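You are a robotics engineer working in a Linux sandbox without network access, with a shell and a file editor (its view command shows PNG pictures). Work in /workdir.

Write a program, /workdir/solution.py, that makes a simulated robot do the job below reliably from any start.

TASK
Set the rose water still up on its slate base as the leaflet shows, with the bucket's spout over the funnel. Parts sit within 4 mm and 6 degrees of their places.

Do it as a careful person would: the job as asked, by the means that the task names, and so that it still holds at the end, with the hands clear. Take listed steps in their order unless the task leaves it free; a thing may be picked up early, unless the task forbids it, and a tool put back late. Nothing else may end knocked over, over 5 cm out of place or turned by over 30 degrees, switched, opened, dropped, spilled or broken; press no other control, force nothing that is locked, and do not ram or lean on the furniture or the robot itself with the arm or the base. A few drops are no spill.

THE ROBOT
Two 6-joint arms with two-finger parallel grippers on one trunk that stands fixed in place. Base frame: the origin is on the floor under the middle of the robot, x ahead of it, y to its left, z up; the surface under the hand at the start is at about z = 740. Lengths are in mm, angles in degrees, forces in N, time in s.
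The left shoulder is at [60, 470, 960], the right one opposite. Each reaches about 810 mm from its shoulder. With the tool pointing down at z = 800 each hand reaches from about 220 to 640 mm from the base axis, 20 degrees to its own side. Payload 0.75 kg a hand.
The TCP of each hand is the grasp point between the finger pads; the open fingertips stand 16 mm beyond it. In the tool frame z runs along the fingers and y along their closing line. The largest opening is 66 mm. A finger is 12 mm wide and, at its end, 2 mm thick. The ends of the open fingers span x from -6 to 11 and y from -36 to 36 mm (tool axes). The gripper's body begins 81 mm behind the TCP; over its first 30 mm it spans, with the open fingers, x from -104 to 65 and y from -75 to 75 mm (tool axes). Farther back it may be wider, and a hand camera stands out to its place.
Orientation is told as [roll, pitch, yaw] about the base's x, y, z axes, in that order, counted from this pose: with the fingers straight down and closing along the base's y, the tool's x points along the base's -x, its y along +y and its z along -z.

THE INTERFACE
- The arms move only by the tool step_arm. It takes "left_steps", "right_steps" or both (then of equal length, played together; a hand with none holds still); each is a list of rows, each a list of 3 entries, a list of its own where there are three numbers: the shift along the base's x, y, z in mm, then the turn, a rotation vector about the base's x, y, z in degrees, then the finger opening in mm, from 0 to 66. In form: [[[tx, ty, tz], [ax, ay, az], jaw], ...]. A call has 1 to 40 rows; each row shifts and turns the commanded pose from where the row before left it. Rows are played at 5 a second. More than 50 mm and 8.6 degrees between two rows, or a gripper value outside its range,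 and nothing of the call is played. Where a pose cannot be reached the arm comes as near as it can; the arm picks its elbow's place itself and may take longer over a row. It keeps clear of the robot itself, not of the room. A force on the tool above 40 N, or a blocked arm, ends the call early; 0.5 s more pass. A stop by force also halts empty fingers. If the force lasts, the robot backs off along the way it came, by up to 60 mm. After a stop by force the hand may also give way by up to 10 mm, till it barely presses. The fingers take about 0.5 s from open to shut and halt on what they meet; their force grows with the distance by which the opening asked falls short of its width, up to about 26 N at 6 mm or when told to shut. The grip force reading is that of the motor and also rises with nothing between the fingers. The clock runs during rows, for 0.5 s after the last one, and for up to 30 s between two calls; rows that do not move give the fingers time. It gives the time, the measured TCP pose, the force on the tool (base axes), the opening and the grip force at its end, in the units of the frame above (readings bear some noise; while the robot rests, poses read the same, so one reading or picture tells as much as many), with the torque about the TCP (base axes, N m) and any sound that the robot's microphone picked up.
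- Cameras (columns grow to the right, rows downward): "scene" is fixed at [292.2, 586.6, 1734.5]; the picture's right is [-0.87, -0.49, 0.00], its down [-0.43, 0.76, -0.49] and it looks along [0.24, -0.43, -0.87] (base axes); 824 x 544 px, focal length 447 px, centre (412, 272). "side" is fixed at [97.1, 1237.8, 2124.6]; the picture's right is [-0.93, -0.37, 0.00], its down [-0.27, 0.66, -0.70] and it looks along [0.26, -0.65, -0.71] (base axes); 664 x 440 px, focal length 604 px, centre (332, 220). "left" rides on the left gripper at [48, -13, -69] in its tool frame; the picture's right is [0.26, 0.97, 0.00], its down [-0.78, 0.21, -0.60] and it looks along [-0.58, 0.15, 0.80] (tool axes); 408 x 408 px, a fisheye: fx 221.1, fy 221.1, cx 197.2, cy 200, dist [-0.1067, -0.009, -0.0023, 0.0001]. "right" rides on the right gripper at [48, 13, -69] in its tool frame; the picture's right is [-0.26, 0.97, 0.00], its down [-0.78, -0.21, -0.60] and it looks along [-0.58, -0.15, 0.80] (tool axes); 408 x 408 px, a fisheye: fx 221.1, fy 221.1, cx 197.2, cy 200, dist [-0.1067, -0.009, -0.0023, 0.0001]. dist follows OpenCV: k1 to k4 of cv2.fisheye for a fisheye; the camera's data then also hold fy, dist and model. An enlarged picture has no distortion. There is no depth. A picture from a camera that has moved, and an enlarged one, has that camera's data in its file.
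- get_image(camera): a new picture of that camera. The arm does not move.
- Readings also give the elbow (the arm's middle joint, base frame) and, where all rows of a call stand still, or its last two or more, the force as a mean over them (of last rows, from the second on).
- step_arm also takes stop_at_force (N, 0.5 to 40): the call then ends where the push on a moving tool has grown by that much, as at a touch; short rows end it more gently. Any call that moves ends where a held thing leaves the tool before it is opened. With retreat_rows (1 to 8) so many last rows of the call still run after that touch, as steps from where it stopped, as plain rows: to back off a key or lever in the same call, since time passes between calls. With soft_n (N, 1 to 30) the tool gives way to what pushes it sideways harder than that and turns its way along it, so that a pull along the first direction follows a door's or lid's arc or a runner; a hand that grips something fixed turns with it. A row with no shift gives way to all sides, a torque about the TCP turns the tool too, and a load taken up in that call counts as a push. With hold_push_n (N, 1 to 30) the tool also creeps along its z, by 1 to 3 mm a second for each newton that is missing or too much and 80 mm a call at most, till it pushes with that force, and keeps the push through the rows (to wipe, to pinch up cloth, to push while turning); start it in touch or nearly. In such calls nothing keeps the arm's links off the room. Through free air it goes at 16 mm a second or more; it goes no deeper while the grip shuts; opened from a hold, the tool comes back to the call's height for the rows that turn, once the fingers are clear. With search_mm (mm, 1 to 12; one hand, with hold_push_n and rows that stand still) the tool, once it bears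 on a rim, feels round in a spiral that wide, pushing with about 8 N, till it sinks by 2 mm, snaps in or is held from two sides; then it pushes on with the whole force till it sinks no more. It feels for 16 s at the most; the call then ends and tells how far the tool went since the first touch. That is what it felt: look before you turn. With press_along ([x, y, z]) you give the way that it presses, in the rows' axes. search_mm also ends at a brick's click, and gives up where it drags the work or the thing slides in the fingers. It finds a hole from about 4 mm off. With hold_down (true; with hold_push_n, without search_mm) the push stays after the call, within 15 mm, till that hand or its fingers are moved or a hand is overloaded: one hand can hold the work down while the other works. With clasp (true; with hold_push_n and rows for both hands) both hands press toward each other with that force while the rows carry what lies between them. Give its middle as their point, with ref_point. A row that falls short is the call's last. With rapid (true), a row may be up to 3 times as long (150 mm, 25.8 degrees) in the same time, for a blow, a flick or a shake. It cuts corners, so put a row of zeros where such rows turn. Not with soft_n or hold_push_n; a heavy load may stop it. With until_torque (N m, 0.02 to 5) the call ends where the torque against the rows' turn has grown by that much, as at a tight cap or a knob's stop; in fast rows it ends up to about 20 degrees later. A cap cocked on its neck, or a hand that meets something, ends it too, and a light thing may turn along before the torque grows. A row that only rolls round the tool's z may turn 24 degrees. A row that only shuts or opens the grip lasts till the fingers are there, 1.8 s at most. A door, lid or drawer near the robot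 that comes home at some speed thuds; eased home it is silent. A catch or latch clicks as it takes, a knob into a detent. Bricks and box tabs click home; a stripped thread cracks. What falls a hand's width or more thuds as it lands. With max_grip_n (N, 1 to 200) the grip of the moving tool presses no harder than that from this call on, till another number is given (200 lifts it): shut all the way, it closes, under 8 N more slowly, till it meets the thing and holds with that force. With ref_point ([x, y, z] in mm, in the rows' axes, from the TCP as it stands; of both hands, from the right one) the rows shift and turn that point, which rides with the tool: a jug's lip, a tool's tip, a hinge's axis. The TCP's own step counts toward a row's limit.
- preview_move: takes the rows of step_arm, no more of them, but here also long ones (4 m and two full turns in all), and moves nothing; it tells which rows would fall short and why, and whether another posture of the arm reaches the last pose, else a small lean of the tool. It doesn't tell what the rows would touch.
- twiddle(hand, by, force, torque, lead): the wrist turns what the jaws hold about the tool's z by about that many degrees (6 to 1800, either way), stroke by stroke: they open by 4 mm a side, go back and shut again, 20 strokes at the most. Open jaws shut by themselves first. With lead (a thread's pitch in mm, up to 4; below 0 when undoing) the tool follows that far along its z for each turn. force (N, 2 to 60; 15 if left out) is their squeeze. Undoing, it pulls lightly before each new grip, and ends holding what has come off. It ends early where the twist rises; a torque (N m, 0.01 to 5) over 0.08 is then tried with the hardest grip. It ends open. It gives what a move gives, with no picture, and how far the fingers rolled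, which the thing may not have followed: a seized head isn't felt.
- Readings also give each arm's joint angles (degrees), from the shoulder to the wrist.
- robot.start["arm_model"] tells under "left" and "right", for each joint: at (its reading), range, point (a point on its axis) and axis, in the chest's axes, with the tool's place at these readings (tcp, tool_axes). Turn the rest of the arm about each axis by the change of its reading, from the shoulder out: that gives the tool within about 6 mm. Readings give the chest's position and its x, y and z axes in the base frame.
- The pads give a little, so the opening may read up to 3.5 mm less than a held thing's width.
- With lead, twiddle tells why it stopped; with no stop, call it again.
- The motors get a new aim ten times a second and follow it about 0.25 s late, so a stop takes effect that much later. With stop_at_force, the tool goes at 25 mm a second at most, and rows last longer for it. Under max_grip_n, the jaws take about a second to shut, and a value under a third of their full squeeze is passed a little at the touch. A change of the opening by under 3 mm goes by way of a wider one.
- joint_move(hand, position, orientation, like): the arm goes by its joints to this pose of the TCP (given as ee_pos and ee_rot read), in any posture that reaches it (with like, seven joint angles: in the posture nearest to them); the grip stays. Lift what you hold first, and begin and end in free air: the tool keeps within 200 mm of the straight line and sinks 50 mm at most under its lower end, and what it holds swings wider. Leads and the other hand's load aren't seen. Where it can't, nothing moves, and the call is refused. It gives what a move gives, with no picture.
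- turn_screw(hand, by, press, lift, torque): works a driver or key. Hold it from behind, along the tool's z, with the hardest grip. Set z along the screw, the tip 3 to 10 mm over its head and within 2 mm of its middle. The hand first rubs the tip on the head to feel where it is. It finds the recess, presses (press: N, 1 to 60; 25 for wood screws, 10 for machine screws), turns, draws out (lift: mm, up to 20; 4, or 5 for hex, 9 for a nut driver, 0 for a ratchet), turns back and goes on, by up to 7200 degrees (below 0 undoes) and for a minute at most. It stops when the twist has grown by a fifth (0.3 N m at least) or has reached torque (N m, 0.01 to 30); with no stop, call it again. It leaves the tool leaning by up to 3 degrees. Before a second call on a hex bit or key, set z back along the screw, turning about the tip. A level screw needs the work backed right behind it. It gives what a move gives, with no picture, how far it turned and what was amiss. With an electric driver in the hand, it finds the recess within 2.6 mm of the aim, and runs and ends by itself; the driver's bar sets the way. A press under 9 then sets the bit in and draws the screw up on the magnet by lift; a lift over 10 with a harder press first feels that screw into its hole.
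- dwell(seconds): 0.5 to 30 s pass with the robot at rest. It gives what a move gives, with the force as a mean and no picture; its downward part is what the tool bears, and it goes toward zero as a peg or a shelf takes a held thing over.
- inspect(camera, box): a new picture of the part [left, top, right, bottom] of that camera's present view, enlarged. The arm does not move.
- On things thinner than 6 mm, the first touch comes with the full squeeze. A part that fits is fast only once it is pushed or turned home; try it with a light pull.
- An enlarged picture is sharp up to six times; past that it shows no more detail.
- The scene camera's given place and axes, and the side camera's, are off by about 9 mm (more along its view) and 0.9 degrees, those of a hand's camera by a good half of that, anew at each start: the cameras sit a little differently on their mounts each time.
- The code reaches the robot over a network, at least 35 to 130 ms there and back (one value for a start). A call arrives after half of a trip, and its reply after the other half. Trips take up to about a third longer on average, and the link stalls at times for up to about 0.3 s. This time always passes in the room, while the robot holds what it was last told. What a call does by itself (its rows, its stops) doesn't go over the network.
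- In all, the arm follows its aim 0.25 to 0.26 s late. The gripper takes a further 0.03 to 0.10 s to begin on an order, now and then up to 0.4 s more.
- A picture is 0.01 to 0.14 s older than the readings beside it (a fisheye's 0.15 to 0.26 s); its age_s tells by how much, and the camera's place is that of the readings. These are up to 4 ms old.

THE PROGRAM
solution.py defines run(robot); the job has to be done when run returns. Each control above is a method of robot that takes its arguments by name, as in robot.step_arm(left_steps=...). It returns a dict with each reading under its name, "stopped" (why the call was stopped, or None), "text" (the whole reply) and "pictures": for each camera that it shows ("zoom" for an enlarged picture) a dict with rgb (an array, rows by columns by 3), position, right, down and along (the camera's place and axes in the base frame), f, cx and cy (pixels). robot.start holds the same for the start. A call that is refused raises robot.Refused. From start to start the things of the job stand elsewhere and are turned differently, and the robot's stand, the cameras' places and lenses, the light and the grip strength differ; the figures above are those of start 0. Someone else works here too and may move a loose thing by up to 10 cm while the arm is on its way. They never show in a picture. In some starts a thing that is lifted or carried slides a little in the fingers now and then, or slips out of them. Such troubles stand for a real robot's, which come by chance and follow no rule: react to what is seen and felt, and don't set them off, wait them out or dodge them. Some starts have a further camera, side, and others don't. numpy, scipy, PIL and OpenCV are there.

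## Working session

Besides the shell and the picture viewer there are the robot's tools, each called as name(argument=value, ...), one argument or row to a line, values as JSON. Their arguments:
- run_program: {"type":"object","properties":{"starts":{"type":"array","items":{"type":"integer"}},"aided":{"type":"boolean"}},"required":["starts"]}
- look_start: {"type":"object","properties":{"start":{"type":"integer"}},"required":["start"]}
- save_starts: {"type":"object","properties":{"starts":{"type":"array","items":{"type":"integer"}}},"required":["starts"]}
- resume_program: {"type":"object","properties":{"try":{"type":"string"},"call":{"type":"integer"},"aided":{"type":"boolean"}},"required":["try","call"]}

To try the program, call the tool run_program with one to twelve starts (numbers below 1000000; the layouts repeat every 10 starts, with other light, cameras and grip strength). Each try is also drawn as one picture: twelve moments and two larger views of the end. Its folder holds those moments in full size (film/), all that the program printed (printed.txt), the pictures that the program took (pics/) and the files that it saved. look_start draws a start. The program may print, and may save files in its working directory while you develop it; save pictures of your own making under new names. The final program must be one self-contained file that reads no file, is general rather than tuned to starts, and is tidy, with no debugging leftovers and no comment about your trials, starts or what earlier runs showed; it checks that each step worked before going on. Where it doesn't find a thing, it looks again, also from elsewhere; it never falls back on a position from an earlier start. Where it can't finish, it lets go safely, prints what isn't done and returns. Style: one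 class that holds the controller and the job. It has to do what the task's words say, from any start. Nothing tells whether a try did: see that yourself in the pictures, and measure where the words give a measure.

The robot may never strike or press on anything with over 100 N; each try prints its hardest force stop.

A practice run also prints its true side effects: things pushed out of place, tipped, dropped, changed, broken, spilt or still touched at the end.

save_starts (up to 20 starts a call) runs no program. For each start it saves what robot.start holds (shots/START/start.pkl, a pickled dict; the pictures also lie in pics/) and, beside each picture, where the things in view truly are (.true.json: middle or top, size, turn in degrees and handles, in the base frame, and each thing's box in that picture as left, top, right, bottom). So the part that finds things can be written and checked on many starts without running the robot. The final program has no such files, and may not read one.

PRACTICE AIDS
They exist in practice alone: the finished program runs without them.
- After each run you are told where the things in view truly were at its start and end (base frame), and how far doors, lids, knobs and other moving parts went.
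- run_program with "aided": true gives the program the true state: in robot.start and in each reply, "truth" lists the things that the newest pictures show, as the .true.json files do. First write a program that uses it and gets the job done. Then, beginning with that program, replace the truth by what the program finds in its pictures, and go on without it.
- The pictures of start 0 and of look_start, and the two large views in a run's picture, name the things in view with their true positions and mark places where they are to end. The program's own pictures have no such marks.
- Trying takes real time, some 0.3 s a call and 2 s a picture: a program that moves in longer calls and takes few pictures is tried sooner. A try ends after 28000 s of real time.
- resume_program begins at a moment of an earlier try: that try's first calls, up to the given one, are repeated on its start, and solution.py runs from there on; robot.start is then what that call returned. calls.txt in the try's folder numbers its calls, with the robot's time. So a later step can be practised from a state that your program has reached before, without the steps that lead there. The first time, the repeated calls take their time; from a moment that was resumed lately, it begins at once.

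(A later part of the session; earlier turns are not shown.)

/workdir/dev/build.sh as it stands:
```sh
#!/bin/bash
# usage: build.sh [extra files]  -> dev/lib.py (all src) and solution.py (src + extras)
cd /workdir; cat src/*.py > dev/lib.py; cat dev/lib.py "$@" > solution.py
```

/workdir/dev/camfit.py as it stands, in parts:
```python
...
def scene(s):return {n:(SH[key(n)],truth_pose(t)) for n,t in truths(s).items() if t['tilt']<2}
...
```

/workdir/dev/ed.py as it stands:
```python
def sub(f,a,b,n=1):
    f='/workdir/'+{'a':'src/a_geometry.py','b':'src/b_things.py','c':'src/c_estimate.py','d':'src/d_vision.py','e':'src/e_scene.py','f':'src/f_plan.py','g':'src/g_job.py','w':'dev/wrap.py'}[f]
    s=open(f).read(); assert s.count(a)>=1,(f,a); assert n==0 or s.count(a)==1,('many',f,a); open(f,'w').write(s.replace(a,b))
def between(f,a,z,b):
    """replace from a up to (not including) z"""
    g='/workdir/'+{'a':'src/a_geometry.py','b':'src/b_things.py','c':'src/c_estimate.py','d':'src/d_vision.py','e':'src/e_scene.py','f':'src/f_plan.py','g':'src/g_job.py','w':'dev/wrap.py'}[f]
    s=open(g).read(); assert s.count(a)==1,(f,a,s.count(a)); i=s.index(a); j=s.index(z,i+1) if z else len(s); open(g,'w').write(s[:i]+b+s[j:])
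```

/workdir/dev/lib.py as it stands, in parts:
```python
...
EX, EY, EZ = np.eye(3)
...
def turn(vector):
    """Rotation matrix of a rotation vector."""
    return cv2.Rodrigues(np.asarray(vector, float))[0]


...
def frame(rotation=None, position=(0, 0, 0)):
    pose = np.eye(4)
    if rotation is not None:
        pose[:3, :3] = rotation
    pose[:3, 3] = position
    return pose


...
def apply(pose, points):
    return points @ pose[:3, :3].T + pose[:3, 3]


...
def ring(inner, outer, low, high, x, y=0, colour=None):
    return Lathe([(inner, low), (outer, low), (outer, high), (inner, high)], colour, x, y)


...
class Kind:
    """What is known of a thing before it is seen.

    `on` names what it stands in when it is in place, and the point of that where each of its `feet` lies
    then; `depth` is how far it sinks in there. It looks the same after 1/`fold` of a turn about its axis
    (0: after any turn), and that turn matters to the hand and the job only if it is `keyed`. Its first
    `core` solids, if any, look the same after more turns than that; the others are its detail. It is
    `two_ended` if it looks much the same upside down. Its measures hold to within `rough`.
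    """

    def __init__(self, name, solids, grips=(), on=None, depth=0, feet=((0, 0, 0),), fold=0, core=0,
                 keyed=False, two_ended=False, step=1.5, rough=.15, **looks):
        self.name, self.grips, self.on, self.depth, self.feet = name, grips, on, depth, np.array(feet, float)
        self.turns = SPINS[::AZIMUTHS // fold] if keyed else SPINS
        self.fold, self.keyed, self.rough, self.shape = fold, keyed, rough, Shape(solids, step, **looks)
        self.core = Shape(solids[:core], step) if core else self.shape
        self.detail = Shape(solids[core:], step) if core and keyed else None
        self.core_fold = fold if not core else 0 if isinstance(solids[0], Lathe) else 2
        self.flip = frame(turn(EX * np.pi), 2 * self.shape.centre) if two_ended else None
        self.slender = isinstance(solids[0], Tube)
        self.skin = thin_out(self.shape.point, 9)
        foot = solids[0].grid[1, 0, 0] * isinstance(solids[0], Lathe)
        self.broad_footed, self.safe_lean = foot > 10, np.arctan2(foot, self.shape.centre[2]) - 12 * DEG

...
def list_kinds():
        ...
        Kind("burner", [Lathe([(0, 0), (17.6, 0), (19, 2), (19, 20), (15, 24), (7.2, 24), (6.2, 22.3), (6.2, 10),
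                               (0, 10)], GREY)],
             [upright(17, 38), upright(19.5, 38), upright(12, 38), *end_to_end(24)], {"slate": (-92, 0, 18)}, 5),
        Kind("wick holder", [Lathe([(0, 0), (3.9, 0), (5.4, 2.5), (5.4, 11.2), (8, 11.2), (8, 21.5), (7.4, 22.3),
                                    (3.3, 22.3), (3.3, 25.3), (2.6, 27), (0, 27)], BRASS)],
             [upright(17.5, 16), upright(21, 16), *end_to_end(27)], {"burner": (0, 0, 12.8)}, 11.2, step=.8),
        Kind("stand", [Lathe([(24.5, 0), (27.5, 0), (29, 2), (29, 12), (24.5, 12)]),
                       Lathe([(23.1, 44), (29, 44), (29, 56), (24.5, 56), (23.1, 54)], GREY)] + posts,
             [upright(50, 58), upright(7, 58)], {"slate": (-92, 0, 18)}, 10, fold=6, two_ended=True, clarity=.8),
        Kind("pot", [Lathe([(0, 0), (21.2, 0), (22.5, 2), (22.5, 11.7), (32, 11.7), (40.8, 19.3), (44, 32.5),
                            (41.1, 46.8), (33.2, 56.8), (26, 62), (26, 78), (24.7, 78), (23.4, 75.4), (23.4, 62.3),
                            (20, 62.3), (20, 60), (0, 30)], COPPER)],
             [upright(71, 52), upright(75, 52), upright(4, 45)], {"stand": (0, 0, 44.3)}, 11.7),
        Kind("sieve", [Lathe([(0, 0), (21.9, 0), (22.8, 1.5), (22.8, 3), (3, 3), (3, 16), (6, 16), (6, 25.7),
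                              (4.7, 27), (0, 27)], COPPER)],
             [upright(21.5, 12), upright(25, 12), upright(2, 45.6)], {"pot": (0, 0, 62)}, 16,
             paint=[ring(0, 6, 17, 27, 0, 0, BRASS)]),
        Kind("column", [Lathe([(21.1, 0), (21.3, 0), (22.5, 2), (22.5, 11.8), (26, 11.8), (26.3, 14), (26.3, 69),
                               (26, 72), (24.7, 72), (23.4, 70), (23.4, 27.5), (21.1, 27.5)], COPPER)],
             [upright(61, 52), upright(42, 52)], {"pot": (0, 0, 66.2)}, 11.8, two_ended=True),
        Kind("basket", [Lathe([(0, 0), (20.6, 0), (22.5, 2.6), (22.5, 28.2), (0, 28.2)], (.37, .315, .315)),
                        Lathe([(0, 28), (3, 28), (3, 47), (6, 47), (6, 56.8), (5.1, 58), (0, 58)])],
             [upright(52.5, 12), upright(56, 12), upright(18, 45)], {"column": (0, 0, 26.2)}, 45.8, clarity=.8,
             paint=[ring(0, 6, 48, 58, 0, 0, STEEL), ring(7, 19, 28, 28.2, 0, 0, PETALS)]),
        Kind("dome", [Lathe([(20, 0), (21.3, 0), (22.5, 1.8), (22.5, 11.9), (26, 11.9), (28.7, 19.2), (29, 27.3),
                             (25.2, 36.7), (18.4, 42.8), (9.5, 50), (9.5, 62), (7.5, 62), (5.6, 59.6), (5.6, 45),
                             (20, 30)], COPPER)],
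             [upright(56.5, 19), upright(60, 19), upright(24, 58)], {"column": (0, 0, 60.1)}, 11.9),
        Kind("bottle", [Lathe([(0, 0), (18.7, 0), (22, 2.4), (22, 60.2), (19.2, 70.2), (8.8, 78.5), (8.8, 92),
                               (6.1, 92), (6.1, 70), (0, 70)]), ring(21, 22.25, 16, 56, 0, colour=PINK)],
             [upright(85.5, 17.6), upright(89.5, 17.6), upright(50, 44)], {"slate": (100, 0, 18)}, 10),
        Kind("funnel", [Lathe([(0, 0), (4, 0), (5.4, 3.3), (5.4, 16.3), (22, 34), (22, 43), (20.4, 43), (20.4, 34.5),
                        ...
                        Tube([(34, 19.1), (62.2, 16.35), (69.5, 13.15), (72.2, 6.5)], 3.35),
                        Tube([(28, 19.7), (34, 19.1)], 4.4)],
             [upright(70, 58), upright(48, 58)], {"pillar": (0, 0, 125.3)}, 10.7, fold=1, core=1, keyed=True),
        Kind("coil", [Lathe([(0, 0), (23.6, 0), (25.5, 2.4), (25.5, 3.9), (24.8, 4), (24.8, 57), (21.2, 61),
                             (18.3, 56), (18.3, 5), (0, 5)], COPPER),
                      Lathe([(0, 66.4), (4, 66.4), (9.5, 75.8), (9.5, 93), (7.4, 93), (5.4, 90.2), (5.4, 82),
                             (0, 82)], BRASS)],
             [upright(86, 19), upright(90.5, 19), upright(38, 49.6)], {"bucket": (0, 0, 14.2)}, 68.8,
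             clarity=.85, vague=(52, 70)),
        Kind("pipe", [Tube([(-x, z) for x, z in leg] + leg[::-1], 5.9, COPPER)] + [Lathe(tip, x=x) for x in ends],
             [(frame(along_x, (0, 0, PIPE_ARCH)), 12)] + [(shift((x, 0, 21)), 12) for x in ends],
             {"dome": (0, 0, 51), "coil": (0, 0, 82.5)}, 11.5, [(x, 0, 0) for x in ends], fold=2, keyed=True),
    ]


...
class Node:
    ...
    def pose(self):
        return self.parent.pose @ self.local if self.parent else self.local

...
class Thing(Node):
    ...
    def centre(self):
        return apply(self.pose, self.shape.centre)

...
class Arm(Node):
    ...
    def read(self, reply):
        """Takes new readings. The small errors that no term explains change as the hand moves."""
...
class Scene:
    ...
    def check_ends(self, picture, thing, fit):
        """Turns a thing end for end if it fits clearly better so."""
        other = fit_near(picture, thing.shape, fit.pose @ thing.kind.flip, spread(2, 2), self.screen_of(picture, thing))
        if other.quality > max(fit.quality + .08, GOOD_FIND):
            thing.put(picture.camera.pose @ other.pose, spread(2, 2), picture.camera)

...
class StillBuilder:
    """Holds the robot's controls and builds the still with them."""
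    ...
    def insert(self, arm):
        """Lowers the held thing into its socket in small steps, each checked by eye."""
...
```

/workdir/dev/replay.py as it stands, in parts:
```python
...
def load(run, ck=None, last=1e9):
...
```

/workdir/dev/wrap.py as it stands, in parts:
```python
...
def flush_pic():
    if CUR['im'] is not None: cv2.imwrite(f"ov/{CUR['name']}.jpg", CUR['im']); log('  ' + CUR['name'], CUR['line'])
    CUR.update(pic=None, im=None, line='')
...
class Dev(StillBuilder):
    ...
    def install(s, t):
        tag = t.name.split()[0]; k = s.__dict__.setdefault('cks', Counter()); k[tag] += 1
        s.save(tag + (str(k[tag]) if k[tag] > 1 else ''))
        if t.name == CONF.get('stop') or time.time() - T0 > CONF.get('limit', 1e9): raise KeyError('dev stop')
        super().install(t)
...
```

View /workdir/view/a.png

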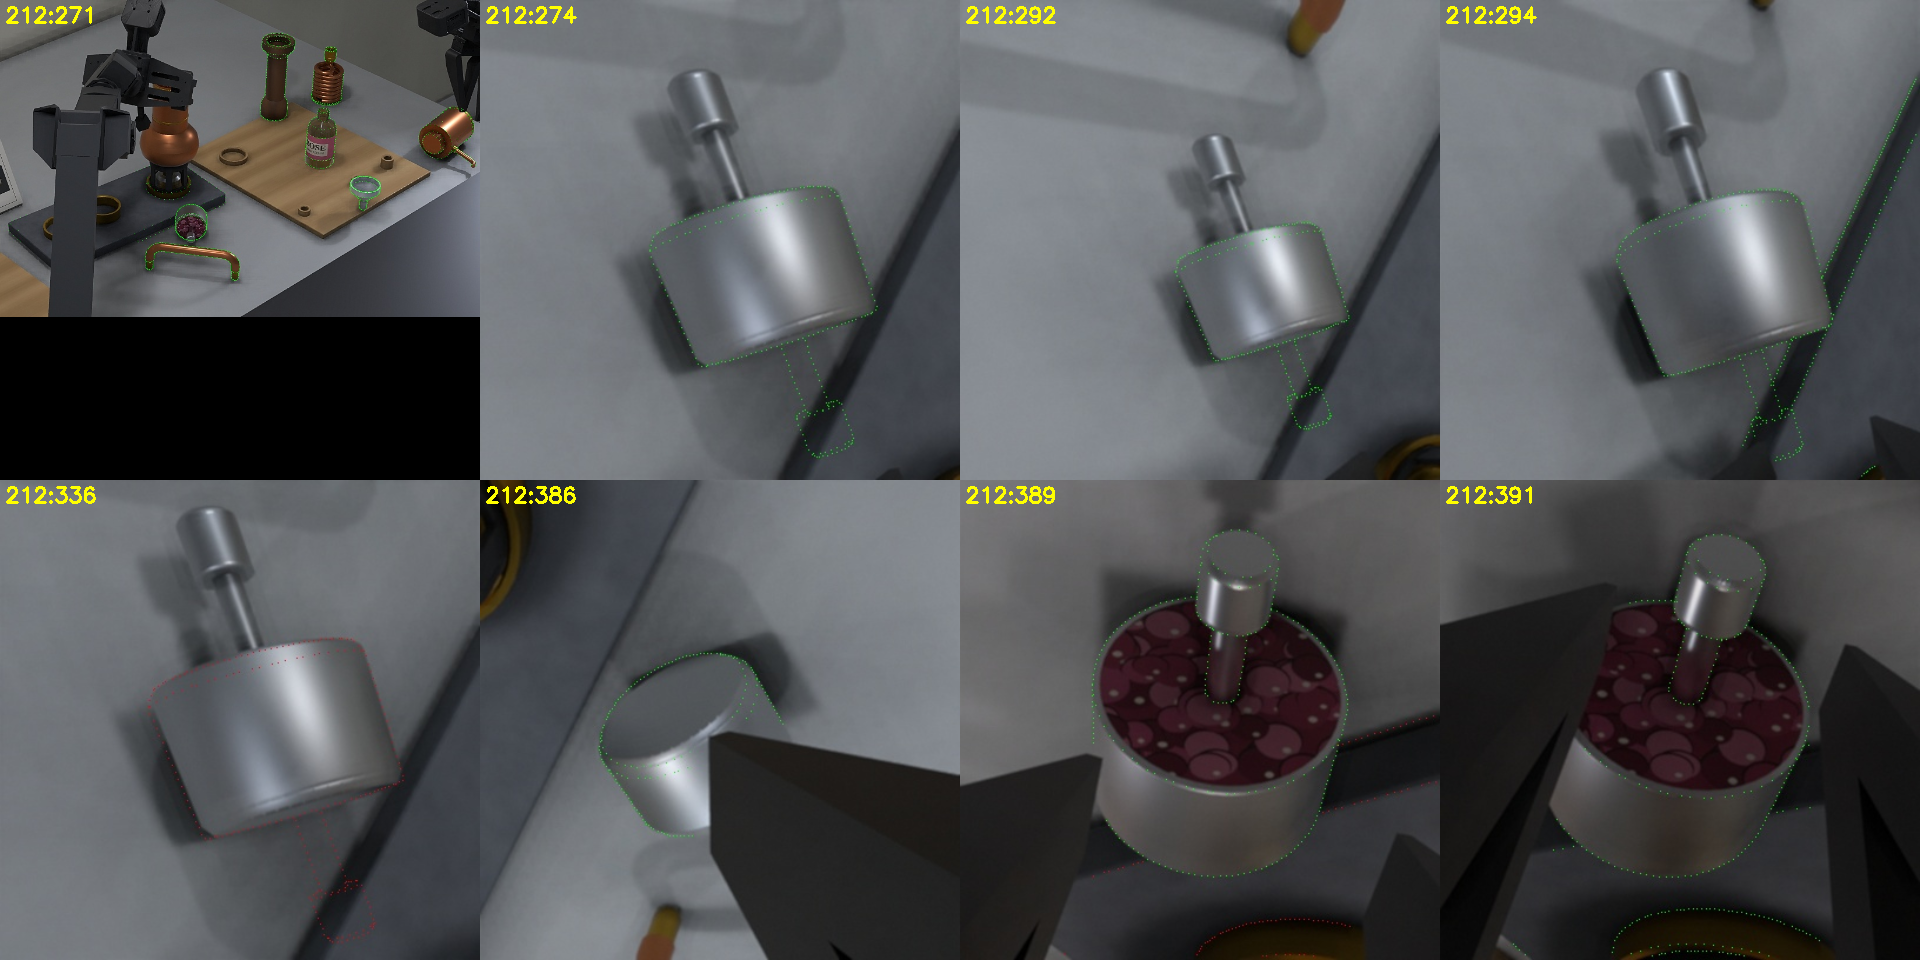

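```bash
cd /workdir; grep -n "def is_sunk" -A8 src/e_scene.py; grep -n "def note_resting" -A22 src/e_scene.py; grep -n "def take_in" -A22 src/e_scene.py; grep -n "def ground" -A14 src/e_scene.py; cat dev/replay.py
```

```text
112:    def is_sunk(self, thing):
113-        """Whether a loose part is believed so deep in the ground that something else must have been taken for it."""
114-        points = apply(thing.pose, thing.kind.core.point[::9])
115-        return thing in self.parts and thing.parent is None and points[:, 2].min() < self.ground(points).min() - 13
116-
117-    def doubt(self, thing, node, point):
118-        """The standard error of a point of a thing as seen from another frame, in its worst direction."""
119-        rows = (thing.jacobian(point) - node.jacobian(point))[:3]
120-        return np.sqrt(np.linalg.eigvalsh(rows @ self.belief.covariance @ rows.T)[-1])
122:    def note_resting(self, thing):
123-        """Takes in that a loose thing touches the flat under it, and stands upright if it nearly does."""
124-        def touching():
125-            points = apply(thing.pose, thing.shape.point[::3])
126-            gaps = points[:, 2] - self.ground(points)
127-            return thing.jacobian(points[np.argmin(gaps)])[2:3], -gaps.min(keepdims=True), np.array([[.8 ** 2]])
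128-
129-        def standing():
130-            return thing.jacobian(thing.centre)[3:5], cross(thing.pose[:3, 2], EZ)[:2], np.eye(2) * (.8 * DEG) ** 2
131-
132-        if thing.kind.broad_footed and norm(standing()[1]) < 6 * DEG and self.belief.surprise(*standing()) < 12:
133-            self.belief.update(standing)
134-        if abs(touching()[1][0]) < 4.5:
135-            self.belief.update(touching)
136-
137-    def note_pinched(self, thing, arm):
138-        """Takes in that the fingers have shut on a thing: they hold it midway, square to their closing line."""
139-        def measure():
140-            site, tool = thing.pose @ arm.grip.site, arm.tool.pose
141-            closing, rows = tool[:3, 1], thing.jacobian(site[:3, 3]) - arm.tool.jacobian(site[:3, 3])
142-            return (np.array([closing @ rows[:3], cross(site[:3, 2], closing) @ rows[3:]]),
143-                    -np.array([site[:3, 3] - tool[:3, 3], site[:3, 2]]) @ closing, np.diag([.5, 1.5 * DEG]) ** 2)
144-        axes = both(arm.tool.pose[:3, :3])
238:    def take_in(self, thing, picture, fit):
239-        """Corrects the beliefs by a fit. One that they cannot explain is dropped, or if clear, the thing has moved."""
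240-        kind, centre = thing.kind, apply(fit.pose, thing.shape.centre)
241-        rough = np.hypot(kind.rough, .6 * centre[2] / picture.f) * (1 + 10 * max(0, .58 - fit.quality))
242-        floor = spread(rough, max(1.5 * rough / kind.shape.radius / DEG, .08))
243-        floor[:3, :3] += np.outer(centre, centre) * (rough / kind.shape.radius) ** 2
244-        if kind.detail or not kind.fold:
245-            shown = detail_seen(picture, kind, fit.pose, self.screen_of(picture, thing)) if kind.detail else 0
246-            floor[3:, 3:] += np.outer(fit.pose[:3, 2], fit.pose[:3, 2]) * (.1 * DEG / max(shown, 2e-4)) ** 2
247-        surprise = self.belief.surprise(*self.measurement(thing, thing.shape, picture.camera, fit, floor)())
248-        if surprise > 25:
249-            if min(fit.quality + .1, fit.share) < (.7 if thing.seated or not kind.on else .55):
250-                return False
251-            thing.loosen(spread(6, 5) if kind.on else spread((10, 10, .1), (.02, .02, 3)))
252-        elif surprise > 9:
253-            floor *= (surprise / 9) ** 2
254-        self.belief.update(self.measurement(thing, thing.shape, picture.camera, fit, floor))
255-        if kind.on and thing.parent is None:
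256-            self.note_resting(thing)
257-        return True
258-
259-    def track(self, picture, thing, slack=2.0, bar=GOOD_FIT):
260-        """Looks for a thing about where it is believed: True if seen, False if not, None if that cannot be told."""
61:    def ground(self, points, but=()):
62-        """The height of the table, board or slate under each point."""
63-        heights = np.full(len(points), TABLE)
64-        for thing in self.known([*self.parts, *but]):
65-            heights[thing.covers(points)] = TABLE + thing.shape.solids[0].grid[..., 2].max()
66-        return heights
67-
68-    def remoteness(self, places):
69-        """How far places are from the nearer shoulder, as seen from above."""
70-        return np.min([norm((places - arm.shoulder[:3, 3])[..., :2]) for arm in self.arms], 0)
71-
72-    def out_of_the_way(self, places):
73-        """Which places on the table lie under or behind the leaflet, or too far from both shoulders."""
74-        leaflet = self.things["leaflet"]
75-        x, y, _ = apply(inverse(leaflet.pose), places).T
"""usage: from replay import *; b, robot = load('011_start39'[, 'pot'])  -> builder + robot that replays recorded replies"""
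import sys, os, pickle, glob, types, cv2, numpy as np
class Diverged(BaseException): pass
class Robot:
    class Refused(Exception): pass
    def __init__(s, run, first=0, last=1e9):
        d = f'/workdir/runs/{run}'; s.rec, s.last = {}, last; f = open(d + '/rec.pkl', 'rb'); zs = []
        s.start = pickle.load(open(d + '/start.pkl', 'rb')) if os.path.exists(d + '/start.pkl') else None
        while True:
            try: r = pickle.load(f)
            except EOFError: break
            s.rec[r[0]] = r
            if r[1] == 'inspect': zs.append(r[0])
        files = sorted(glob.glob(d + '/pics/*_zoom.png'), key=lambda p: int(p.split('/')[-1].split('_')[0]))
        s.files = dict(zip(zs, files[-len(zs):])); s.n = first
    def data(s, n):
        p = dict(s.rec[n][3]['pictures']['zoom']); p['rgb'] = cv2.imread(s.files[n])[:, :, ::-1].copy(); return p
    def __getattr__(s, name):
        def call(**k):
            s.n += 1
            if s.n > s.last or s.n not in s.rec or s.rec[s.n][1] != name or k.get('camera') != s.rec[s.n][2].get('camera'): raise Diverged(s.n, name)
            rep = dict(s.rec[s.n][3])
            if name == 'inspect': rep['pictures'] = {'zoom': s.data(s.n)}
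            return rep
        return call
def load(run, ck=None, last=1e9):
    d = f'/tmp/rp_start{run.split("start")[-1]}'; os.makedirs(d + '/ov', exist_ok=True); os.chdir(d)
    m = types.ModuleType('<run_path>'); sys.modules['<run_path>'] = m
    exec(compile(open('/workdir/dev/lib.py').read() + open('/workdir/dev/wrap.py').read(), '/workdir/solution.py', 'exec'), m.__dict__)
    r = Robot(run, 0, last); spy = m.Spy(r)
    if ck:
        u = m.Upk(open(f'/workdir/runs/{run}/ck_{ck}.pkl', 'rb')); u.robot = spy; spy.n, dd = u.load(); r.n = spy.n; b = m.Dev.__new__(m.Dev); b.__dict__ = dd; m.patch(b)
    else: b = m.Dev(spy)
    return m, b, r
```

```bash
cd /workdir; python - <<'E'
import sys; sys.path.insert(0,'/workdir/dev')
from ed import *
sub('b',"""the others are its detail. It is
    `two_ended` if it looks much the same upside down. Its measures hold to within `rough`.""","""the others are its detail. Turned end for
    end about its `waist`, if it has one, it looks much the same. Its measures hold to within `rough`.""")
sub('b',"two_ended=False","waist=0")
sub('b',"frame(turn(EX * np.pi), 2 * self.shape.centre) if two_ended else None","frame(turn(EX * np.pi), 2 * waist * EZ) if waist else None")
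sub('b',"fold=6, two_ended=True","fold=6, waist=28")
sub('b',"11.8, two_ended=True","11.8, waist=36")
sub('b',"""16,
             two_ended=True)""","16, waist=68)")
sub('b',"""             paint=[ring(0, 6, 48""","""             waist=14, paint=[ring(0, 6, 48""")
sub('b',"clarity=.85, vague","waist=30, clarity=.85, vague")
sub('e','''        """Turns a thing end for end if it fits clearly better so."""
''','''        """Turns a thing end for end if it could rest so, and fits clearly better."""
        if apply(thing.pose @ thing.kind.flip, thing.shape.centre)[2] < thing.centre[2] - 20:
            return
''')
E
dev/build.sh dev/wrap.py; cd dev; export OMP_NUM_THREADS=1 OPENBLAS_NUM_THREADS=1; python - <<'E'
from replay import *
m,b,r=load('034_start212','basket',280)
print([(k.name,k.shape.centre) for k in m.KINDS if k.flip is not None])
t=b.scene.things['basket']
try: m.StillBuilder.install(b,t)
except BaseException as e: print(repr(e))
print(t.centre,t.pose[:3,2]); m.flush_pic()
print(open('log.txt').read()[-900:])
E
```

```text
[('stand', array([ 0.,  0., 28.])), ('column', array([ 0.,  0., 36.])), ('basket', array([ 0.,  0., 29.])), ('pillar', array([ 0.,  0., 68.])), ('coil', array([ 0. ,  0. , 46.5]))]
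Trouble('the basket needs another grip')
[428.9 -56.5 763.7] [-0.7  0.7  0. ]
   0/  1   0270_scene  | dome + q0.59 s1.00 x1 d0.1
   2/  2 planned basket ('basket', None)
   2/  2   0271_scene  | slate + q0.66 s0.26 x2 d0.0 | basket + q0.62 s1.00 x0 d0.0 | bottle + q0.68 s1.00 x0 d0.0 | funnel + q0.81 s1.00 x0 d0.0 | pillar + q0.82 s1.00 x0 d0.0 | bucket + q0.64 s0.99 x0 d0.0 | coil + q0.77 s1.00 x0 d0.0 | pipe + q0.79 s1.00 x1 d0.0
   2/  2 >> PICK basket right width 12 tilt 75 cost 4.2 at [448.8 -75.6 762.9] q [ 35.8  41.  103.9 101.1  24.9 -22.1]
   2/  2 #272 l rows 28 pos [ 302.3  380.2 1036.8] F [ 2.3 -0.9  1. ] w 66.1  
   2/  2 #273 r rows 27 pos [ 437.  -117.   852.8] F [-2.9 -1.5  2.1] w 23.5  
   2/  2 ends basket q0.37 other 0.58 FLIPPED
   2/  2   0274_right  | basket + q0.37 s1.00 x5 d27.6
   2/  2 >> TROUBLE the basket needs another grip
```

```bash
cd /workdir; cat > dev/conf.json <<'E'
{"limit":3600,"topple":{"217":[["coil",[90]],["bottle",[90]]],"218":[["basket",[105]],["bottle",[90]]],"219":[["coil",[90]],["sieve",[115]]],"220":[["basket",[105]],["coil",[90]]],"221":[["funnel",[130]],["bottle",[90]]],"222":[["basket",[95]],["sieve",[115]]],"223":[["pot",[125]],["coil",[90]]]}}
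E
dev/build.sh dev/wrap.py
```

```text
(no output)
```

run_program(
  starts=[217,218,219,220,221,222,223,224,225],
)

```text
start 217: the program ran to its end; ended at 812 s after 505 calls; force stops 0; side effects: none; picture: runs/035_start217/film.png
truly, at the start (base frame, mm): slate still base middle [488.0, -5.0, 757.0], turned -13.0 degrees; spirit burner middle [467.0, 375.0, 761.0], turned -5.0 degrees; brass wick holder middle [495.0, 448.0, 753.0], turned -69.0 degrees; black pot stand middle [594.0, 282.0, 777.0], turned 71.0 degrees; copper pot middle [443.0, 167.0, 788.0], turned -177.0 degrees; sieve plate middle [536.0, 151.0, 762.0], turned -137.0 degrees; copper column middle [615.0, 170.0, 785.0], turned 100.0 degrees; rose petal basket middle [518.0, 300.0, 778.0], turned -87.0 degrees; onion dome middle [621.0, 479.0, 771.0], turned -113.0 degrees; rose water bottle middle [316.0, -286.0, 786.0], turned -86.0 degrees; drip funnel middle [368.0, -160.0, 761.0], turned -83.0 degrees; wooden pillar middle [692.0, -175.0, 808.0], turned -167.0 degrees; cooling bucket middle [605.0, -435.0, 790.0], turned -169.0 degrees; cooling coil middle [490.0, -165.0, 786.0], turned 118.0 degrees; arched steam pipe middle [420.0, -275.0, 768.0], turned 98.0 degrees; cooler parts board middle [494.0, -352.0, 752.0], turned -91.0 degrees
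truly, at the end (base frame, mm): slate still base middle [488.0, -5.0, 757.0], turned -13.0 degrees; spirit burner middle [399.0, 16.0, 770.0], turned -45.0 degrees; brass wick holder middle [399.0, 17.0, 784.0], turned -122.0 degrees; black pot stand middle [399.0, 15.0, 786.0], turned 32.0 degrees; copper pot middle [399.0, 15.0, 841.0], turned 163.0 degrees; sieve plate middle [398.0, 15.0, 877.0], turned -165.0 degrees; copper column middle [399.0, 15.0, 904.0], turned 79.0 degrees; rose petal basket middle [400.0, 14.0, 923.0], turned -123.0 degrees; onion dome middle [399.0, 14.0, 959.0], turned -166.0 degrees; rose water bottle middle [586.0, -27.0, 804.0], turned 134.0 degrees; drip funnel middle [586.0, -27.0, 851.0], turned -76.0 degrees; wooden pillar middle [516.0, -11.0, 826.0], turned -130.0 degrees; cooling bucket middle [538.0, -17.0, 924.0], turned -13.0 degrees; cooling coil middle [516.0, -11.0, 943.0], turned -158.0 degrees; arched steam pipe middle [458.0, 2.0, 1002.0], turned -12.0 degrees
survey 70s cpu 12 []
toppled coil 90 [ 470.6 -140.1  765. ] True tilt 91
toppled bottle 90 [ 569.3 -159.2  762.4] True tilt 90
The still is set up.
end 613s cpu 70 calls 505 seated 14

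start 218: the program ran to its end; ended at 1055 s after 639 calls; force stops 0; side effects: none; picture: runs/035_start218/film.png
truly, at the start (base frame, mm): slate still base middle [641.0, 129.0, 757.0], turned -1.0 degrees; spirit burner middle [358.0, 401.0, 761.0], turned -105.0 degrees; brass wick holder middle [671.0, 393.0, 753.0], turned 1.0 degrees; black pot stand middle [328.0, 523.0, 774.0], turned -117.0 degrees; copper pot middle [318.0, 292.0, 782.0], turned 0.0 degrees; sieve plate middle [392.0, 189.0, 753.0], turned 133.0 degrees; copper column middle [476.0, 417.0, 785.0], turned -18.0 degrees; rose petal basket middle [490.0, 266.0, 769.0], turned -169.0 degrees; onion dome middle [464.0, 576.0, 780.0], turned -156.0 degrees; rose water bottle middle [478.0, -393.0, 786.0], turned -13.0 degrees; drip funnel middle [501.0, -271.0, 770.0], turned -156.0 degrees; wooden pillar middle [702.0, -389.0, 808.0], turned 33.0 degrees; cooling bucket middle [616.0, -105.0, 790.0], turned 51.0 degrees; cooling coil middle [634.0, 10.0, 786.0], turned -145.0 degrees; arched steam pipe middle [411.0, -133.0, 773.0], turned -23.0 degrees; cooler parts board middle [473.0, -174.0, 752.0], turned -90.0 degrees
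truly, at the end (base frame, mm): slate still base middle [641.0, 129.0, 757.0], turned -1.0 degrees; spirit burner middle [549.0, 130.0, 770.0], turned -77.0 degrees; brass wick holder middle [550.0, 130.0, 784.0], turned -27.0 degrees; black pot stand middle [548.0, 130.0, 786.0], turned -69.0 degrees; copper pot middle [549.0, 130.0, 841.0], turned -158.0 degrees; sieve plate middle [549.0, 129.0, 877.0], turned 142.0 degrees; copper column middle [549.0, 129.0, 904.0], turned -50.0 degrees; rose petal basket middle [549.0, 129.0, 923.0], turned 174.0 degrees; onion dome middle [549.0, 129.0, 959.0], turned -75.0 degrees; rose water bottle middle [742.0, 127.0, 804.0], turned -172.0 degrees; drip funnel middle [741.0, 127.0, 851.0], turned -48.0 degrees; wooden pillar middle [669.0, 128.0, 826.0], turned -14.0 degrees; cooling bucket middle [692.0, 128.0, 924.0], turned -2.0 degrees; cooling coil middle [669.0, 128.0, 943.0], turned -141.0 degrees; arched steam pipe middle [610.0, 128.0, 1002.0], turned 0.0 degrees
survey 72s cpu 12 []
toppled basket 105 [438.6  19.4 762.5] True tilt 90
toppled bottle 90 [368.9  82.2 762.3] True tilt 91
The still is set up.
end 750s cpu 80 calls 639 seated 14

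start 219: the program ran to its end; ended at 879 s after 567 calls; force stops 0; side effects: none; picture: runs/035_start219/film.png
truly, at the start (base frame, mm): slate still base middle [460.0, -20.0, 757.0], turned -90.0 degrees; spirit burner middle [299.0, 0.0, 752.0], turned -125.0 degrees; brass wick holder middle [289.0, 480.0, 753.0], turned 126.0 degrees; black pot stand middle [355.0, 416.0, 777.0], turned -115.0 degrees; copper pot middle [626.0, -25.0, 779.0], turned -74.0 degrees; sieve plate middle [519.0, 433.0, 759.0], turned 156.0 degrees; copper column middle [590.0, 113.0, 776.0], turned -43.0 degrees; rose petal basket middle [534.0, 271.0, 778.0], turned -40.0 degrees; onion dome middle [341.0, 98.0, 771.0], turned 73.0 degrees; rose water bottle middle [638.0, -128.0, 786.0], turned 100.0 degrees; drip funnel middle [291.0, -484.0, 761.0], turned 19.0 degrees; wooden pillar middle [427.0, -514.0, 808.0], turned -14.0 degrees; cooling bucket middle [546.0, -295.0, 790.0], turned 73.0 degrees; cooling coil middle [331.0, -125.0, 786.0], turned -10.0 degrees; arched steam pipe middle [330.0, -335.0, 768.0], turned 19.0 degrees; boiler parts board middle [440.0, 295.0, 748.0], turned -90.0 degrees
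truly, at the end (base frame, mm): slate still base middle [460.0, -20.0, 757.0], turned -90.0 degrees; spirit burner middle [461.0, 72.0, 770.0], turned -109.0 degrees; brass wick holder middle [460.0, 72.0, 784.0], turned 74.0 degrees; black pot stand middle [460.0, 72.0, 786.0], turned -149.0 degrees; copper pot middle [461.0, 72.0, 841.0], turned -56.0 degrees; sieve plate middle [461.0, 72.0, 877.0], turned 29.0 degrees; copper column middle [461.0, 71.0, 904.0], turned -38.0 degrees; rose petal basket middle [461.0, 70.0, 923.0], turned -58.0 degrees; onion dome middle [461.0, 71.0, 959.0], turned 80.0 degrees; rose water bottle middle [461.0, -120.0, 804.0], turned 109.0 degrees; drip funnel middle [461.0, -120.0, 851.0], turned 43.0 degrees; wooden pillar middle [461.0, -48.0, 826.0], turned 46.0 degrees; cooling bucket middle [461.0, -71.0, 924.0], turned -90.0 degrees; cooling coil middle [461.0, -48.0, 943.0], turned 58.0 degrees; arched steam pipe middle [461.0, 12.0, 1002.0], turned -90.0 degrees; boiler parts board middle [440.0, 295.0, 748.0], turned -90.0 degrees
survey 76s cpu 12 []
toppled coil 90 [429.6 259.5 774.8] True tilt 90
toppled sieve 115 [449.5 360.5 764.2] True tilt 115
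The still is set up.
end 682s cpu 92 calls 567 seated 14

start 220: the program ran to its end; ended at 797 s after 538 calls; force stops 0; side effects: none; picture: runs/035_start220/film.png
truly, at the start (base frame, mm): slate still base middle [510.0, -20.0, 757.0], turned -90.0 degrees; spirit burner middle [366.0, 314.0, 761.0], turned 114.0 degrees; brass wick holder middle [391.0, 88.0, 753.0], turned 150.0 degrees; black pot stand middle [506.0, 487.0, 768.0], turned 179.0 degrees; copper pot middle [527.0, 209.0, 788.0], turned -71.0 degrees; sieve plate middle [625.0, 261.0, 760.0], turned -4.0 degrees; copper column middle [446.0, 367.0, 785.0], turned -76.0 degrees; rose petal basket middle [604.0, 353.0, 778.0], turned 134.0 degrees; onion dome middle [635.0, 62.0, 771.0], turned -4.0 degrees; rose water bottle middle [579.0, -359.0, 795.0], turned 155.0 degrees; drip funnel middle [618.0, -244.0, 770.0], turned -120.0 degrees; wooden pillar middle [616.0, -510.0, 808.0], turned -138.0 degrees; cooling bucket middle [498.0, -234.0, 790.0], turned 25.0 degrees; cooling coil middle [678.0, -70.0, 786.0], turned 141.0 degrees; arched steam pipe middle [472.0, -403.0, 773.0], turned 102.0 degrees; boiler parts board middle [471.0, 294.0, 748.0], turned -90.0 degrees
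truly, at the end (base frame, mm): slate still base middle [510.0, -20.0, 757.0], turned -90.0 degrees; spirit burner middle [511.0, 72.0, 770.0], turned 128.0 degrees; brass wick holder middle [511.0, 71.0, 784.0], turned 160.0 degrees; black pot stand middle [510.0, 72.0, 786.0], turned 135.0 degrees; copper pot middle [510.0, 71.0, 841.0], turned -81.0 degrees; sieve plate middle [511.0, 71.0, 877.0], turned -26.0 degrees; copper column middle [510.0, 71.0, 904.0], turned -100.0 degrees; rose petal basket middle [510.0, 70.0, 923.0], turned -160.0 degrees; onion dome middle [510.0, 71.0, 959.0], turned 24.0 degrees; rose water bottle middle [511.0, -120.0, 804.0], turned 177.0 degrees; drip funnel middle [511.0, -120.0, 851.0], turned -112.0 degrees; wooden pillar middle [510.0, -48.0, 826.0], turned -83.0 degrees; cooling bucket middle [510.0, -71.0, 924.0], turned -90.0 degrees; cooling coil middle [510.0, -48.0, 943.0], turned 120.0 degrees; arched steam pipe middle [510.0, 12.0, 1002.0], turned -90.0 degrees
survey 70s cpu 12 []
toppled basket 105 [376.   -8.8 762.5] True tilt 91
toppled coil 90 [ 374.1 -120.9  765.4] True tilt 90
The still is set up.
end 627s cpu 74 calls 538 seated 14

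start 221: the program ran to its end; ended at 937 s after 648 calls; force stops 0; side effects: none; picture: runs/035_start221/film.png
truly, at the start (base frame, mm): slate still base middle [653.0, -107.0, 757.0], turned -6.0 degrees; spirit burner middle [505.0, 17.0, 752.0], turned 65.0 degrees; brass wick holder middle [355.0, 283.0, 762.0], turned 48.0 degrees; black pot stand middle [362.0, 435.0, 768.0], turned 126.0 degrees; copper pot middle [388.0, 2.0, 779.0], turned -19.0 degrees; sieve plate middle [453.0, 230.0, 762.0], turned -90.0 degrees; copper column middle [498.0, 460.0, 766.0], turned -1.0 degrees; rose petal basket middle [622.0, 62.0, 769.0], turned -111.0 degrees; onion dome middle [690.0, 349.0, 764.0], turned 112.0 degrees; rose water bottle middle [410.0, -359.0, 795.0], turned 128.0 degrees; drip funnel middle [703.0, -313.0, 761.0], turned 69.0 degrees; wooden pillar middle [772.0, -396.0, 808.0], turned -139.0 degrees; cooling bucket middle [522.0, -327.0, 790.0], turned -21.0 degrees; cooling coil middle [317.0, -374.0, 786.0], turned 104.0 degrees; arched steam pipe middle [417.0, -492.0, 768.0], turned 129.0 degrees; boiler parts board middle [490.0, 245.0, 748.0], turned -90.0 degrees
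truly, at the end (base frame, mm): slate still base middle [653.0, -107.0, 757.0], turned -6.0 degrees; spirit burner middle [561.0, -99.0, 770.0], turned 33.0 degrees; brass wick holder middle [561.0, -98.0, 784.0], turned 132.0 degrees; black pot stand middle [562.0, -99.0, 786.0], turned -20.0 degrees; copper pot middle [562.0, -99.0, 841.0], turned -32.0 degrees; sieve plate middle [563.0, -99.0, 877.0], turned -11.0 degrees; copper column middle [562.0, -99.0, 904.0], turned -164.0 degrees; rose petal basket middle [562.0, -100.0, 923.0], turned -127.0 degrees; onion dome middle [563.0, -100.0, 959.0], turned 81.0 degrees; rose water bottle middle [753.0, -118.0, 804.0], turned 34.0 degrees; drip funnel middle [753.0, -117.0, 851.0], turned 64.0 degrees; wooden pillar middle [682.0, -110.0, 826.0], turned -49.0 degrees; cooling bucket middle [705.0, -113.0, 924.0], turned -6.0 degrees; cooling coil middle [682.0, -110.0, 943.0], turned 23.0 degrees; arched steam pipe middle [622.0, -105.0, 1002.0], turned -5.0 degrees
survey 82s cpu 16 []
cannot topple funnel 130
toppled bottle 90 [ 428.6 -120.   762.1] True tilt 90
the sieve is not where it was
The still is set up.
end 708s cpu 84 calls 648 seated 14

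start 222: the program ran to its end; ended at 886 s after 562 calls; force stops 0; side effects: none; picture: runs/035_start222/film.png
truly, at the start (base frame, mm): slate still base middle [537.0, -17.0, 757.0], turned 85.0 degrees; spirit burner middle [355.0, -149.0, 752.0], turned 59.0 degrees; brass wick holder middle [607.0, 277.0, 753.0], turned -34.0 degrees; black pot stand middle [284.0, 412.0, 773.0], turned 30.0 degrees; copper pot middle [425.0, 230.0, 788.0], turned -90.0 degrees; sieve plate middle [306.0, 120.0, 753.0], turned -49.0 degrees; copper column middle [581.0, 459.0, 776.0], turned 148.0 degrees; rose petal basket middle [379.0, 436.0, 774.0], turned -164.0 degrees; onion dome middle [639.0, 208.0, 769.0], turned -76.0 degrees; rose water bottle middle [433.0, -340.0, 795.0], turned 12.0 degrees; drip funnel middle [304.0, -291.0, 770.0], turned -115.0 degrees; wooden pillar middle [579.0, -393.0, 817.0], turned 150.0 degrees; cooling bucket middle [313.0, -529.0, 764.0], turned -172.0 degrees; cooling coil middle [567.0, -511.0, 786.0], turned 112.0 degrees; arched steam pipe middle [367.0, -2.0, 764.0], turned -144.0 degrees; boiler parts board middle [440.0, 295.0, 748.0], turned -90.0 degrees
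truly, at the end (base frame, mm): slate still base middle [537.0, -17.0, 757.0], turned 85.0 degrees; spirit burner middle [529.0, -109.0, 770.0], turned 54.0 degrees; brass wick holder middle [529.0, -109.0, 784.0], turned -119.0 degrees; black pot stand middle [528.0, -108.0, 786.0], turned 145.0 degrees; copper pot middle [528.0, -109.0, 841.0], turned -21.0 degrees; sieve plate middle [528.0, -109.0, 877.0], turned -82.0 degrees; copper column middle [528.0, -109.0, 904.0], turned 152.0 degrees; rose petal basket middle [528.0, -108.0, 923.0], turned 109.0 degrees; onion dome middle [528.0, -109.0, 959.0], turned -67.0 degrees; rose water bottle middle [547.0, 82.0, 804.0], turned -69.0 degrees; drip funnel middle [546.0, 83.0, 851.0], turned 102.0 degrees; wooden pillar middle [540.0, 11.0, 826.0], turned 51.0 degrees; cooling bucket middle [542.0, 34.0, 924.0], turned 85.0 degrees; cooling coil middle [540.0, 12.0, 943.0], turned 65.0 degrees; arched steam pipe middle [534.0, -48.0, 1002.0], turned -96.0 degrees
survey 96s cpu 20 []
toppled basket 95 [389.4 103.5 762.4] True tilt 91
cannot topple sieve 115
The still is set up.
end 700s cpu 90 calls 562 seated 14

start 223: the program ran to its end; ended at 801 s after 538 calls; force stops 0; side effects: none; picture: runs/035_start223/film.png
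truly, at the start (base frame, mm): slate still base middle [513.0, -120.0, 757.0], turned -89.0 degrees; spirit burner middle [399.0, -165.0, 752.0], turned 167.0 degrees; brass wick holder middle [432.0, 212.0, 762.0], turned -114.0 degrees; black pot stand middle [400.0, 340.0, 775.0], turned -112.0 degrees; copper pot middle [451.0, 108.0, 788.0], turned -94.0 degrees; sieve plate middle [382.0, -42.0, 753.0], turned -56.0 degrees; copper column middle [547.0, 419.0, 766.0], turned 177.0 degrees; rose petal basket middle [584.0, 156.0, 778.0], turned 80.0 degrees; onion dome middle [492.0, 208.0, 780.0], turned -5.0 degrees; rose water bottle middle [743.0, -533.0, 786.0], turned 180.0 degrees; drip funnel middle [354.0, -346.0, 770.0], turned -73.0 degrees; wooden pillar middle [593.0, -629.0, 764.0], turned -7.0 degrees; cooling bucket middle [419.0, -542.0, 792.0], turned 141.0 degrees; cooling coil middle [374.0, -243.0, 786.0], turned 157.0 degrees; arched steam pipe middle [733.0, -263.0, 764.0], turned -130.0 degrees; cooler parts board middle [479.0, -437.0, 752.0], turned -88.0 degrees
truly, at the end (base frame, mm): slate still base middle [513.0, -120.0, 757.0], turned -89.0 degrees; spirit burner middle [513.0, -29.0, 770.0], turned -167.0 degrees; brass wick holder middle [513.0, -29.0, 784.0], turned 118.0 degrees; black pot stand middle [512.0, -29.0, 786.0], turned 158.0 degrees; copper pot middle [512.0, -30.0, 841.0], turned 8.0 degrees; sieve plate middle [512.0, -30.0, 877.0], turned -50.0 degrees; copper column middle [512.0, -30.0, 904.0], turned 5.0 degrees; rose petal basket middle [513.0, -31.0, 923.0], turned 6.0 degrees; onion dome middle [512.0, -29.0, 959.0], turned -103.0 degrees; rose water bottle middle [515.0, -220.0, 804.0], turned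 -145.0 degrees; drip funnel middle [516.0, -221.0, 851.0], turned -75.0 degrees; wooden pillar middle [514.0, -149.0, 826.0], turned 1.0 degrees; cooling bucket middle [514.0, -172.0, 924.0], turned -89.0 degrees; cooling coil middle [514.0, -148.0, 944.0], turned -140.0 degrees; arched steam pipe middle [513.0, -89.0, 1002.0], turned -89.0 degrees; boiler parts board middle [501.0, 203.0, 748.0], turned -91.0 degrees
survey 83s cpu 14 []
toppled pot 125 [473.1 352.2 782.8] True tilt 45
toppled coil 90 [ 353. -120.  765.] True tilt 91
The still is set up.
end 646s cpu 74 calls 538 seated 14

start 224: the program ran to its end; ended at 939 s after 603 calls; force stops 0; side effects: none; picture: runs/035_start224/film.png
truly, at the start (base frame, mm): slate still base middle [510.0, -70.0, 757.0], turned -90.0 degrees; spirit burner middle [663.0, -89.0, 752.0], turned -23.0 degrees; brass wick holder middle [428.0, 112.0, 753.0], turned -100.0 degrees; black pot stand middle [331.0, 305.0, 774.0], turned -36.0 degrees; copper pot middle [504.0, 261.0, 788.0], turned 27.0 degrees; sieve plate middle [383.0, 60.0, 753.0], turned -9.0 degrees; copper column middle [493.0, 365.0, 785.0], turned 81.0 degrees; rose petal basket middle [376.0, 459.0, 769.0], turned -95.0 degrees; onion dome middle [617.0, 267.0, 780.0], turned -41.0 degrees; rose water bottle middle [453.0, -265.0, 795.0], turned -62.0 degrees; drip funnel middle [471.0, -381.0, 770.0], turned -116.0 degrees; wooden pillar middle [624.0, -596.0, 764.0], turned -1.0 degrees; cooling bucket middle [712.0, -288.0, 764.0], turned 70.0 degrees; cooling coil middle [349.0, -34.0, 786.0], turned 91.0 degrees; arched steam pipe middle [406.0, -108.0, 764.0], turned -98.0 degrees; boiler parts board middle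 [490.0, 245.0, 748.0], turned -90.0 degrees
truly, at the end (base frame, mm): slate still base middle [510.0, -70.0, 757.0], turned -90.0 degrees; spirit burner middle [509.0, 21.0, 770.0], turned -67.0 degrees; brass wick holder middle [509.0, 21.0, 784.0], turned -97.0 degrees; black pot stand middle [510.0, 22.0, 786.0], turned 98.0 degrees; copper pot middle [509.0, 23.0, 841.0], turned 35.0 degrees; sieve plate middle [510.0, 23.0, 877.0], turned -12.0 degrees; copper column middle [509.0, 23.0, 904.0], turned 174.0 degrees; rose petal basket middle [510.0, 23.0, 923.0], turned 4.0 degrees; onion dome middle [509.0, 23.0, 959.0], turned -61.0 degrees; rose water bottle middle [510.0, -170.0, 804.0], turned -57.0 degrees; drip funnel middle [510.0, -170.0, 851.0], turned -92.0 degrees; wooden pillar middle [510.0, -99.0, 826.0], turned 45.0 degrees; cooling bucket middle [509.0, -121.0, 924.0], turned -90.0 degrees; cooling coil middle [509.0, -98.0, 943.0], turned 68.0 degrees; arched steam pipe middle [509.0, -38.0, 1002.0], turned -90.0 degrees
survey 82s cpu 14 []
the right arm stopped in row 14 (right hand): the held thing left the tool; the commanded pose is now the measured one
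the right arm stopped in row 10 (right hand): the held thing left the tool; the commanded pose is now the measured one
The still is set up.
end 703s cpu 88 calls 603 seated 14

start 225: the program ran to its end; ended at 702 s after 462 calls; force stops 0; side effects: none; picture: runs/035_start225/film.png
truly, at the start (base frame, mm): slate still base middle [450.0, -104.0, 757.0], turned 3.0 degrees; spirit burner middle [343.0, 241.0, 761.0], turned 29.0 degrees; brass wick holder middle [351.0, 362.0, 748.0], turned -68.0 degrees; black pot stand middle [560.0, 151.0, 777.0], turned -65.0 degrees; copper pot middle [425.0, 130.0, 788.0], turned -90.0 degrees; sieve plate middle [477.0, 277.0, 762.0], turned 0.0 degrees; copper column middle [416.0, 427.0, 776.0], turned 115.0 degrees; rose petal basket middle [369.0, 20.0, 769.0], turned -63.0 degrees; onion dome middle [517.0, 34.0, 771.0], turned -6.0 degrees; rose water bottle middle [523.0, -502.0, 795.0], turned 60.0 degrees; drip funnel middle [624.0, -633.0, 761.0], turned 39.0 degrees; wooden pillar middle [370.0, -642.0, 808.0], turned 123.0 degrees; cooling bucket middle [338.0, -424.0, 790.0], turned 54.0 degrees; cooling coil middle [472.0, -245.0, 786.0], turned 121.0 degrees; arched steam pipe middle [329.0, -243.0, 764.0], turned -39.0 degrees; boiler parts board middle [440.0, 195.0, 748.0], turned -90.0 degrees
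truly, at the end (base frame, mm): slate still base middle [450.0, -104.0, 757.0], turned 4.0 degrees; spirit burner middle [359.0, -110.0, 770.0], turned 137.0 degrees; brass wick holder middle [359.0, -111.0, 784.0], turned 87.0 degrees; black pot stand middle [358.0, -110.0, 786.0], turned -93.0 degrees; copper pot middle [358.0, -109.0, 841.0], turned -99.0 degrees; sieve plate middle [357.0, -110.0, 877.0], turned 92.0 degrees; copper column middle [358.0, -110.0, 904.0], turned -170.0 degrees; rose petal basket middle [359.0, -110.0, 923.0], turned -73.0 degrees; onion dome middle [358.0, -110.0, 959.0], turned -6.0 degrees; rose water bottle middle [549.0, -98.0, 804.0], turned 95.0 degrees; drip funnel middle [549.0, -98.0, 851.0], turned 87.0 degrees; wooden pillar middle [478.0, -102.0, 826.0], turned -164.0 degrees; cooling bucket middle [501.0, -101.0, 924.0], turned 3.0 degrees; cooling coil middle [478.0, -102.0, 943.0], turned 113.0 degrees; arched steam pipe middle [418.0, -106.0, 1002.0], turned 4.0 degrees; boiler parts board middle [440.0, 195.0, 748.0], turned -90.0 degrees
survey 71s cpu 12 []
The still is set up.
end 528s cpu 56 calls 462 seated 14
```

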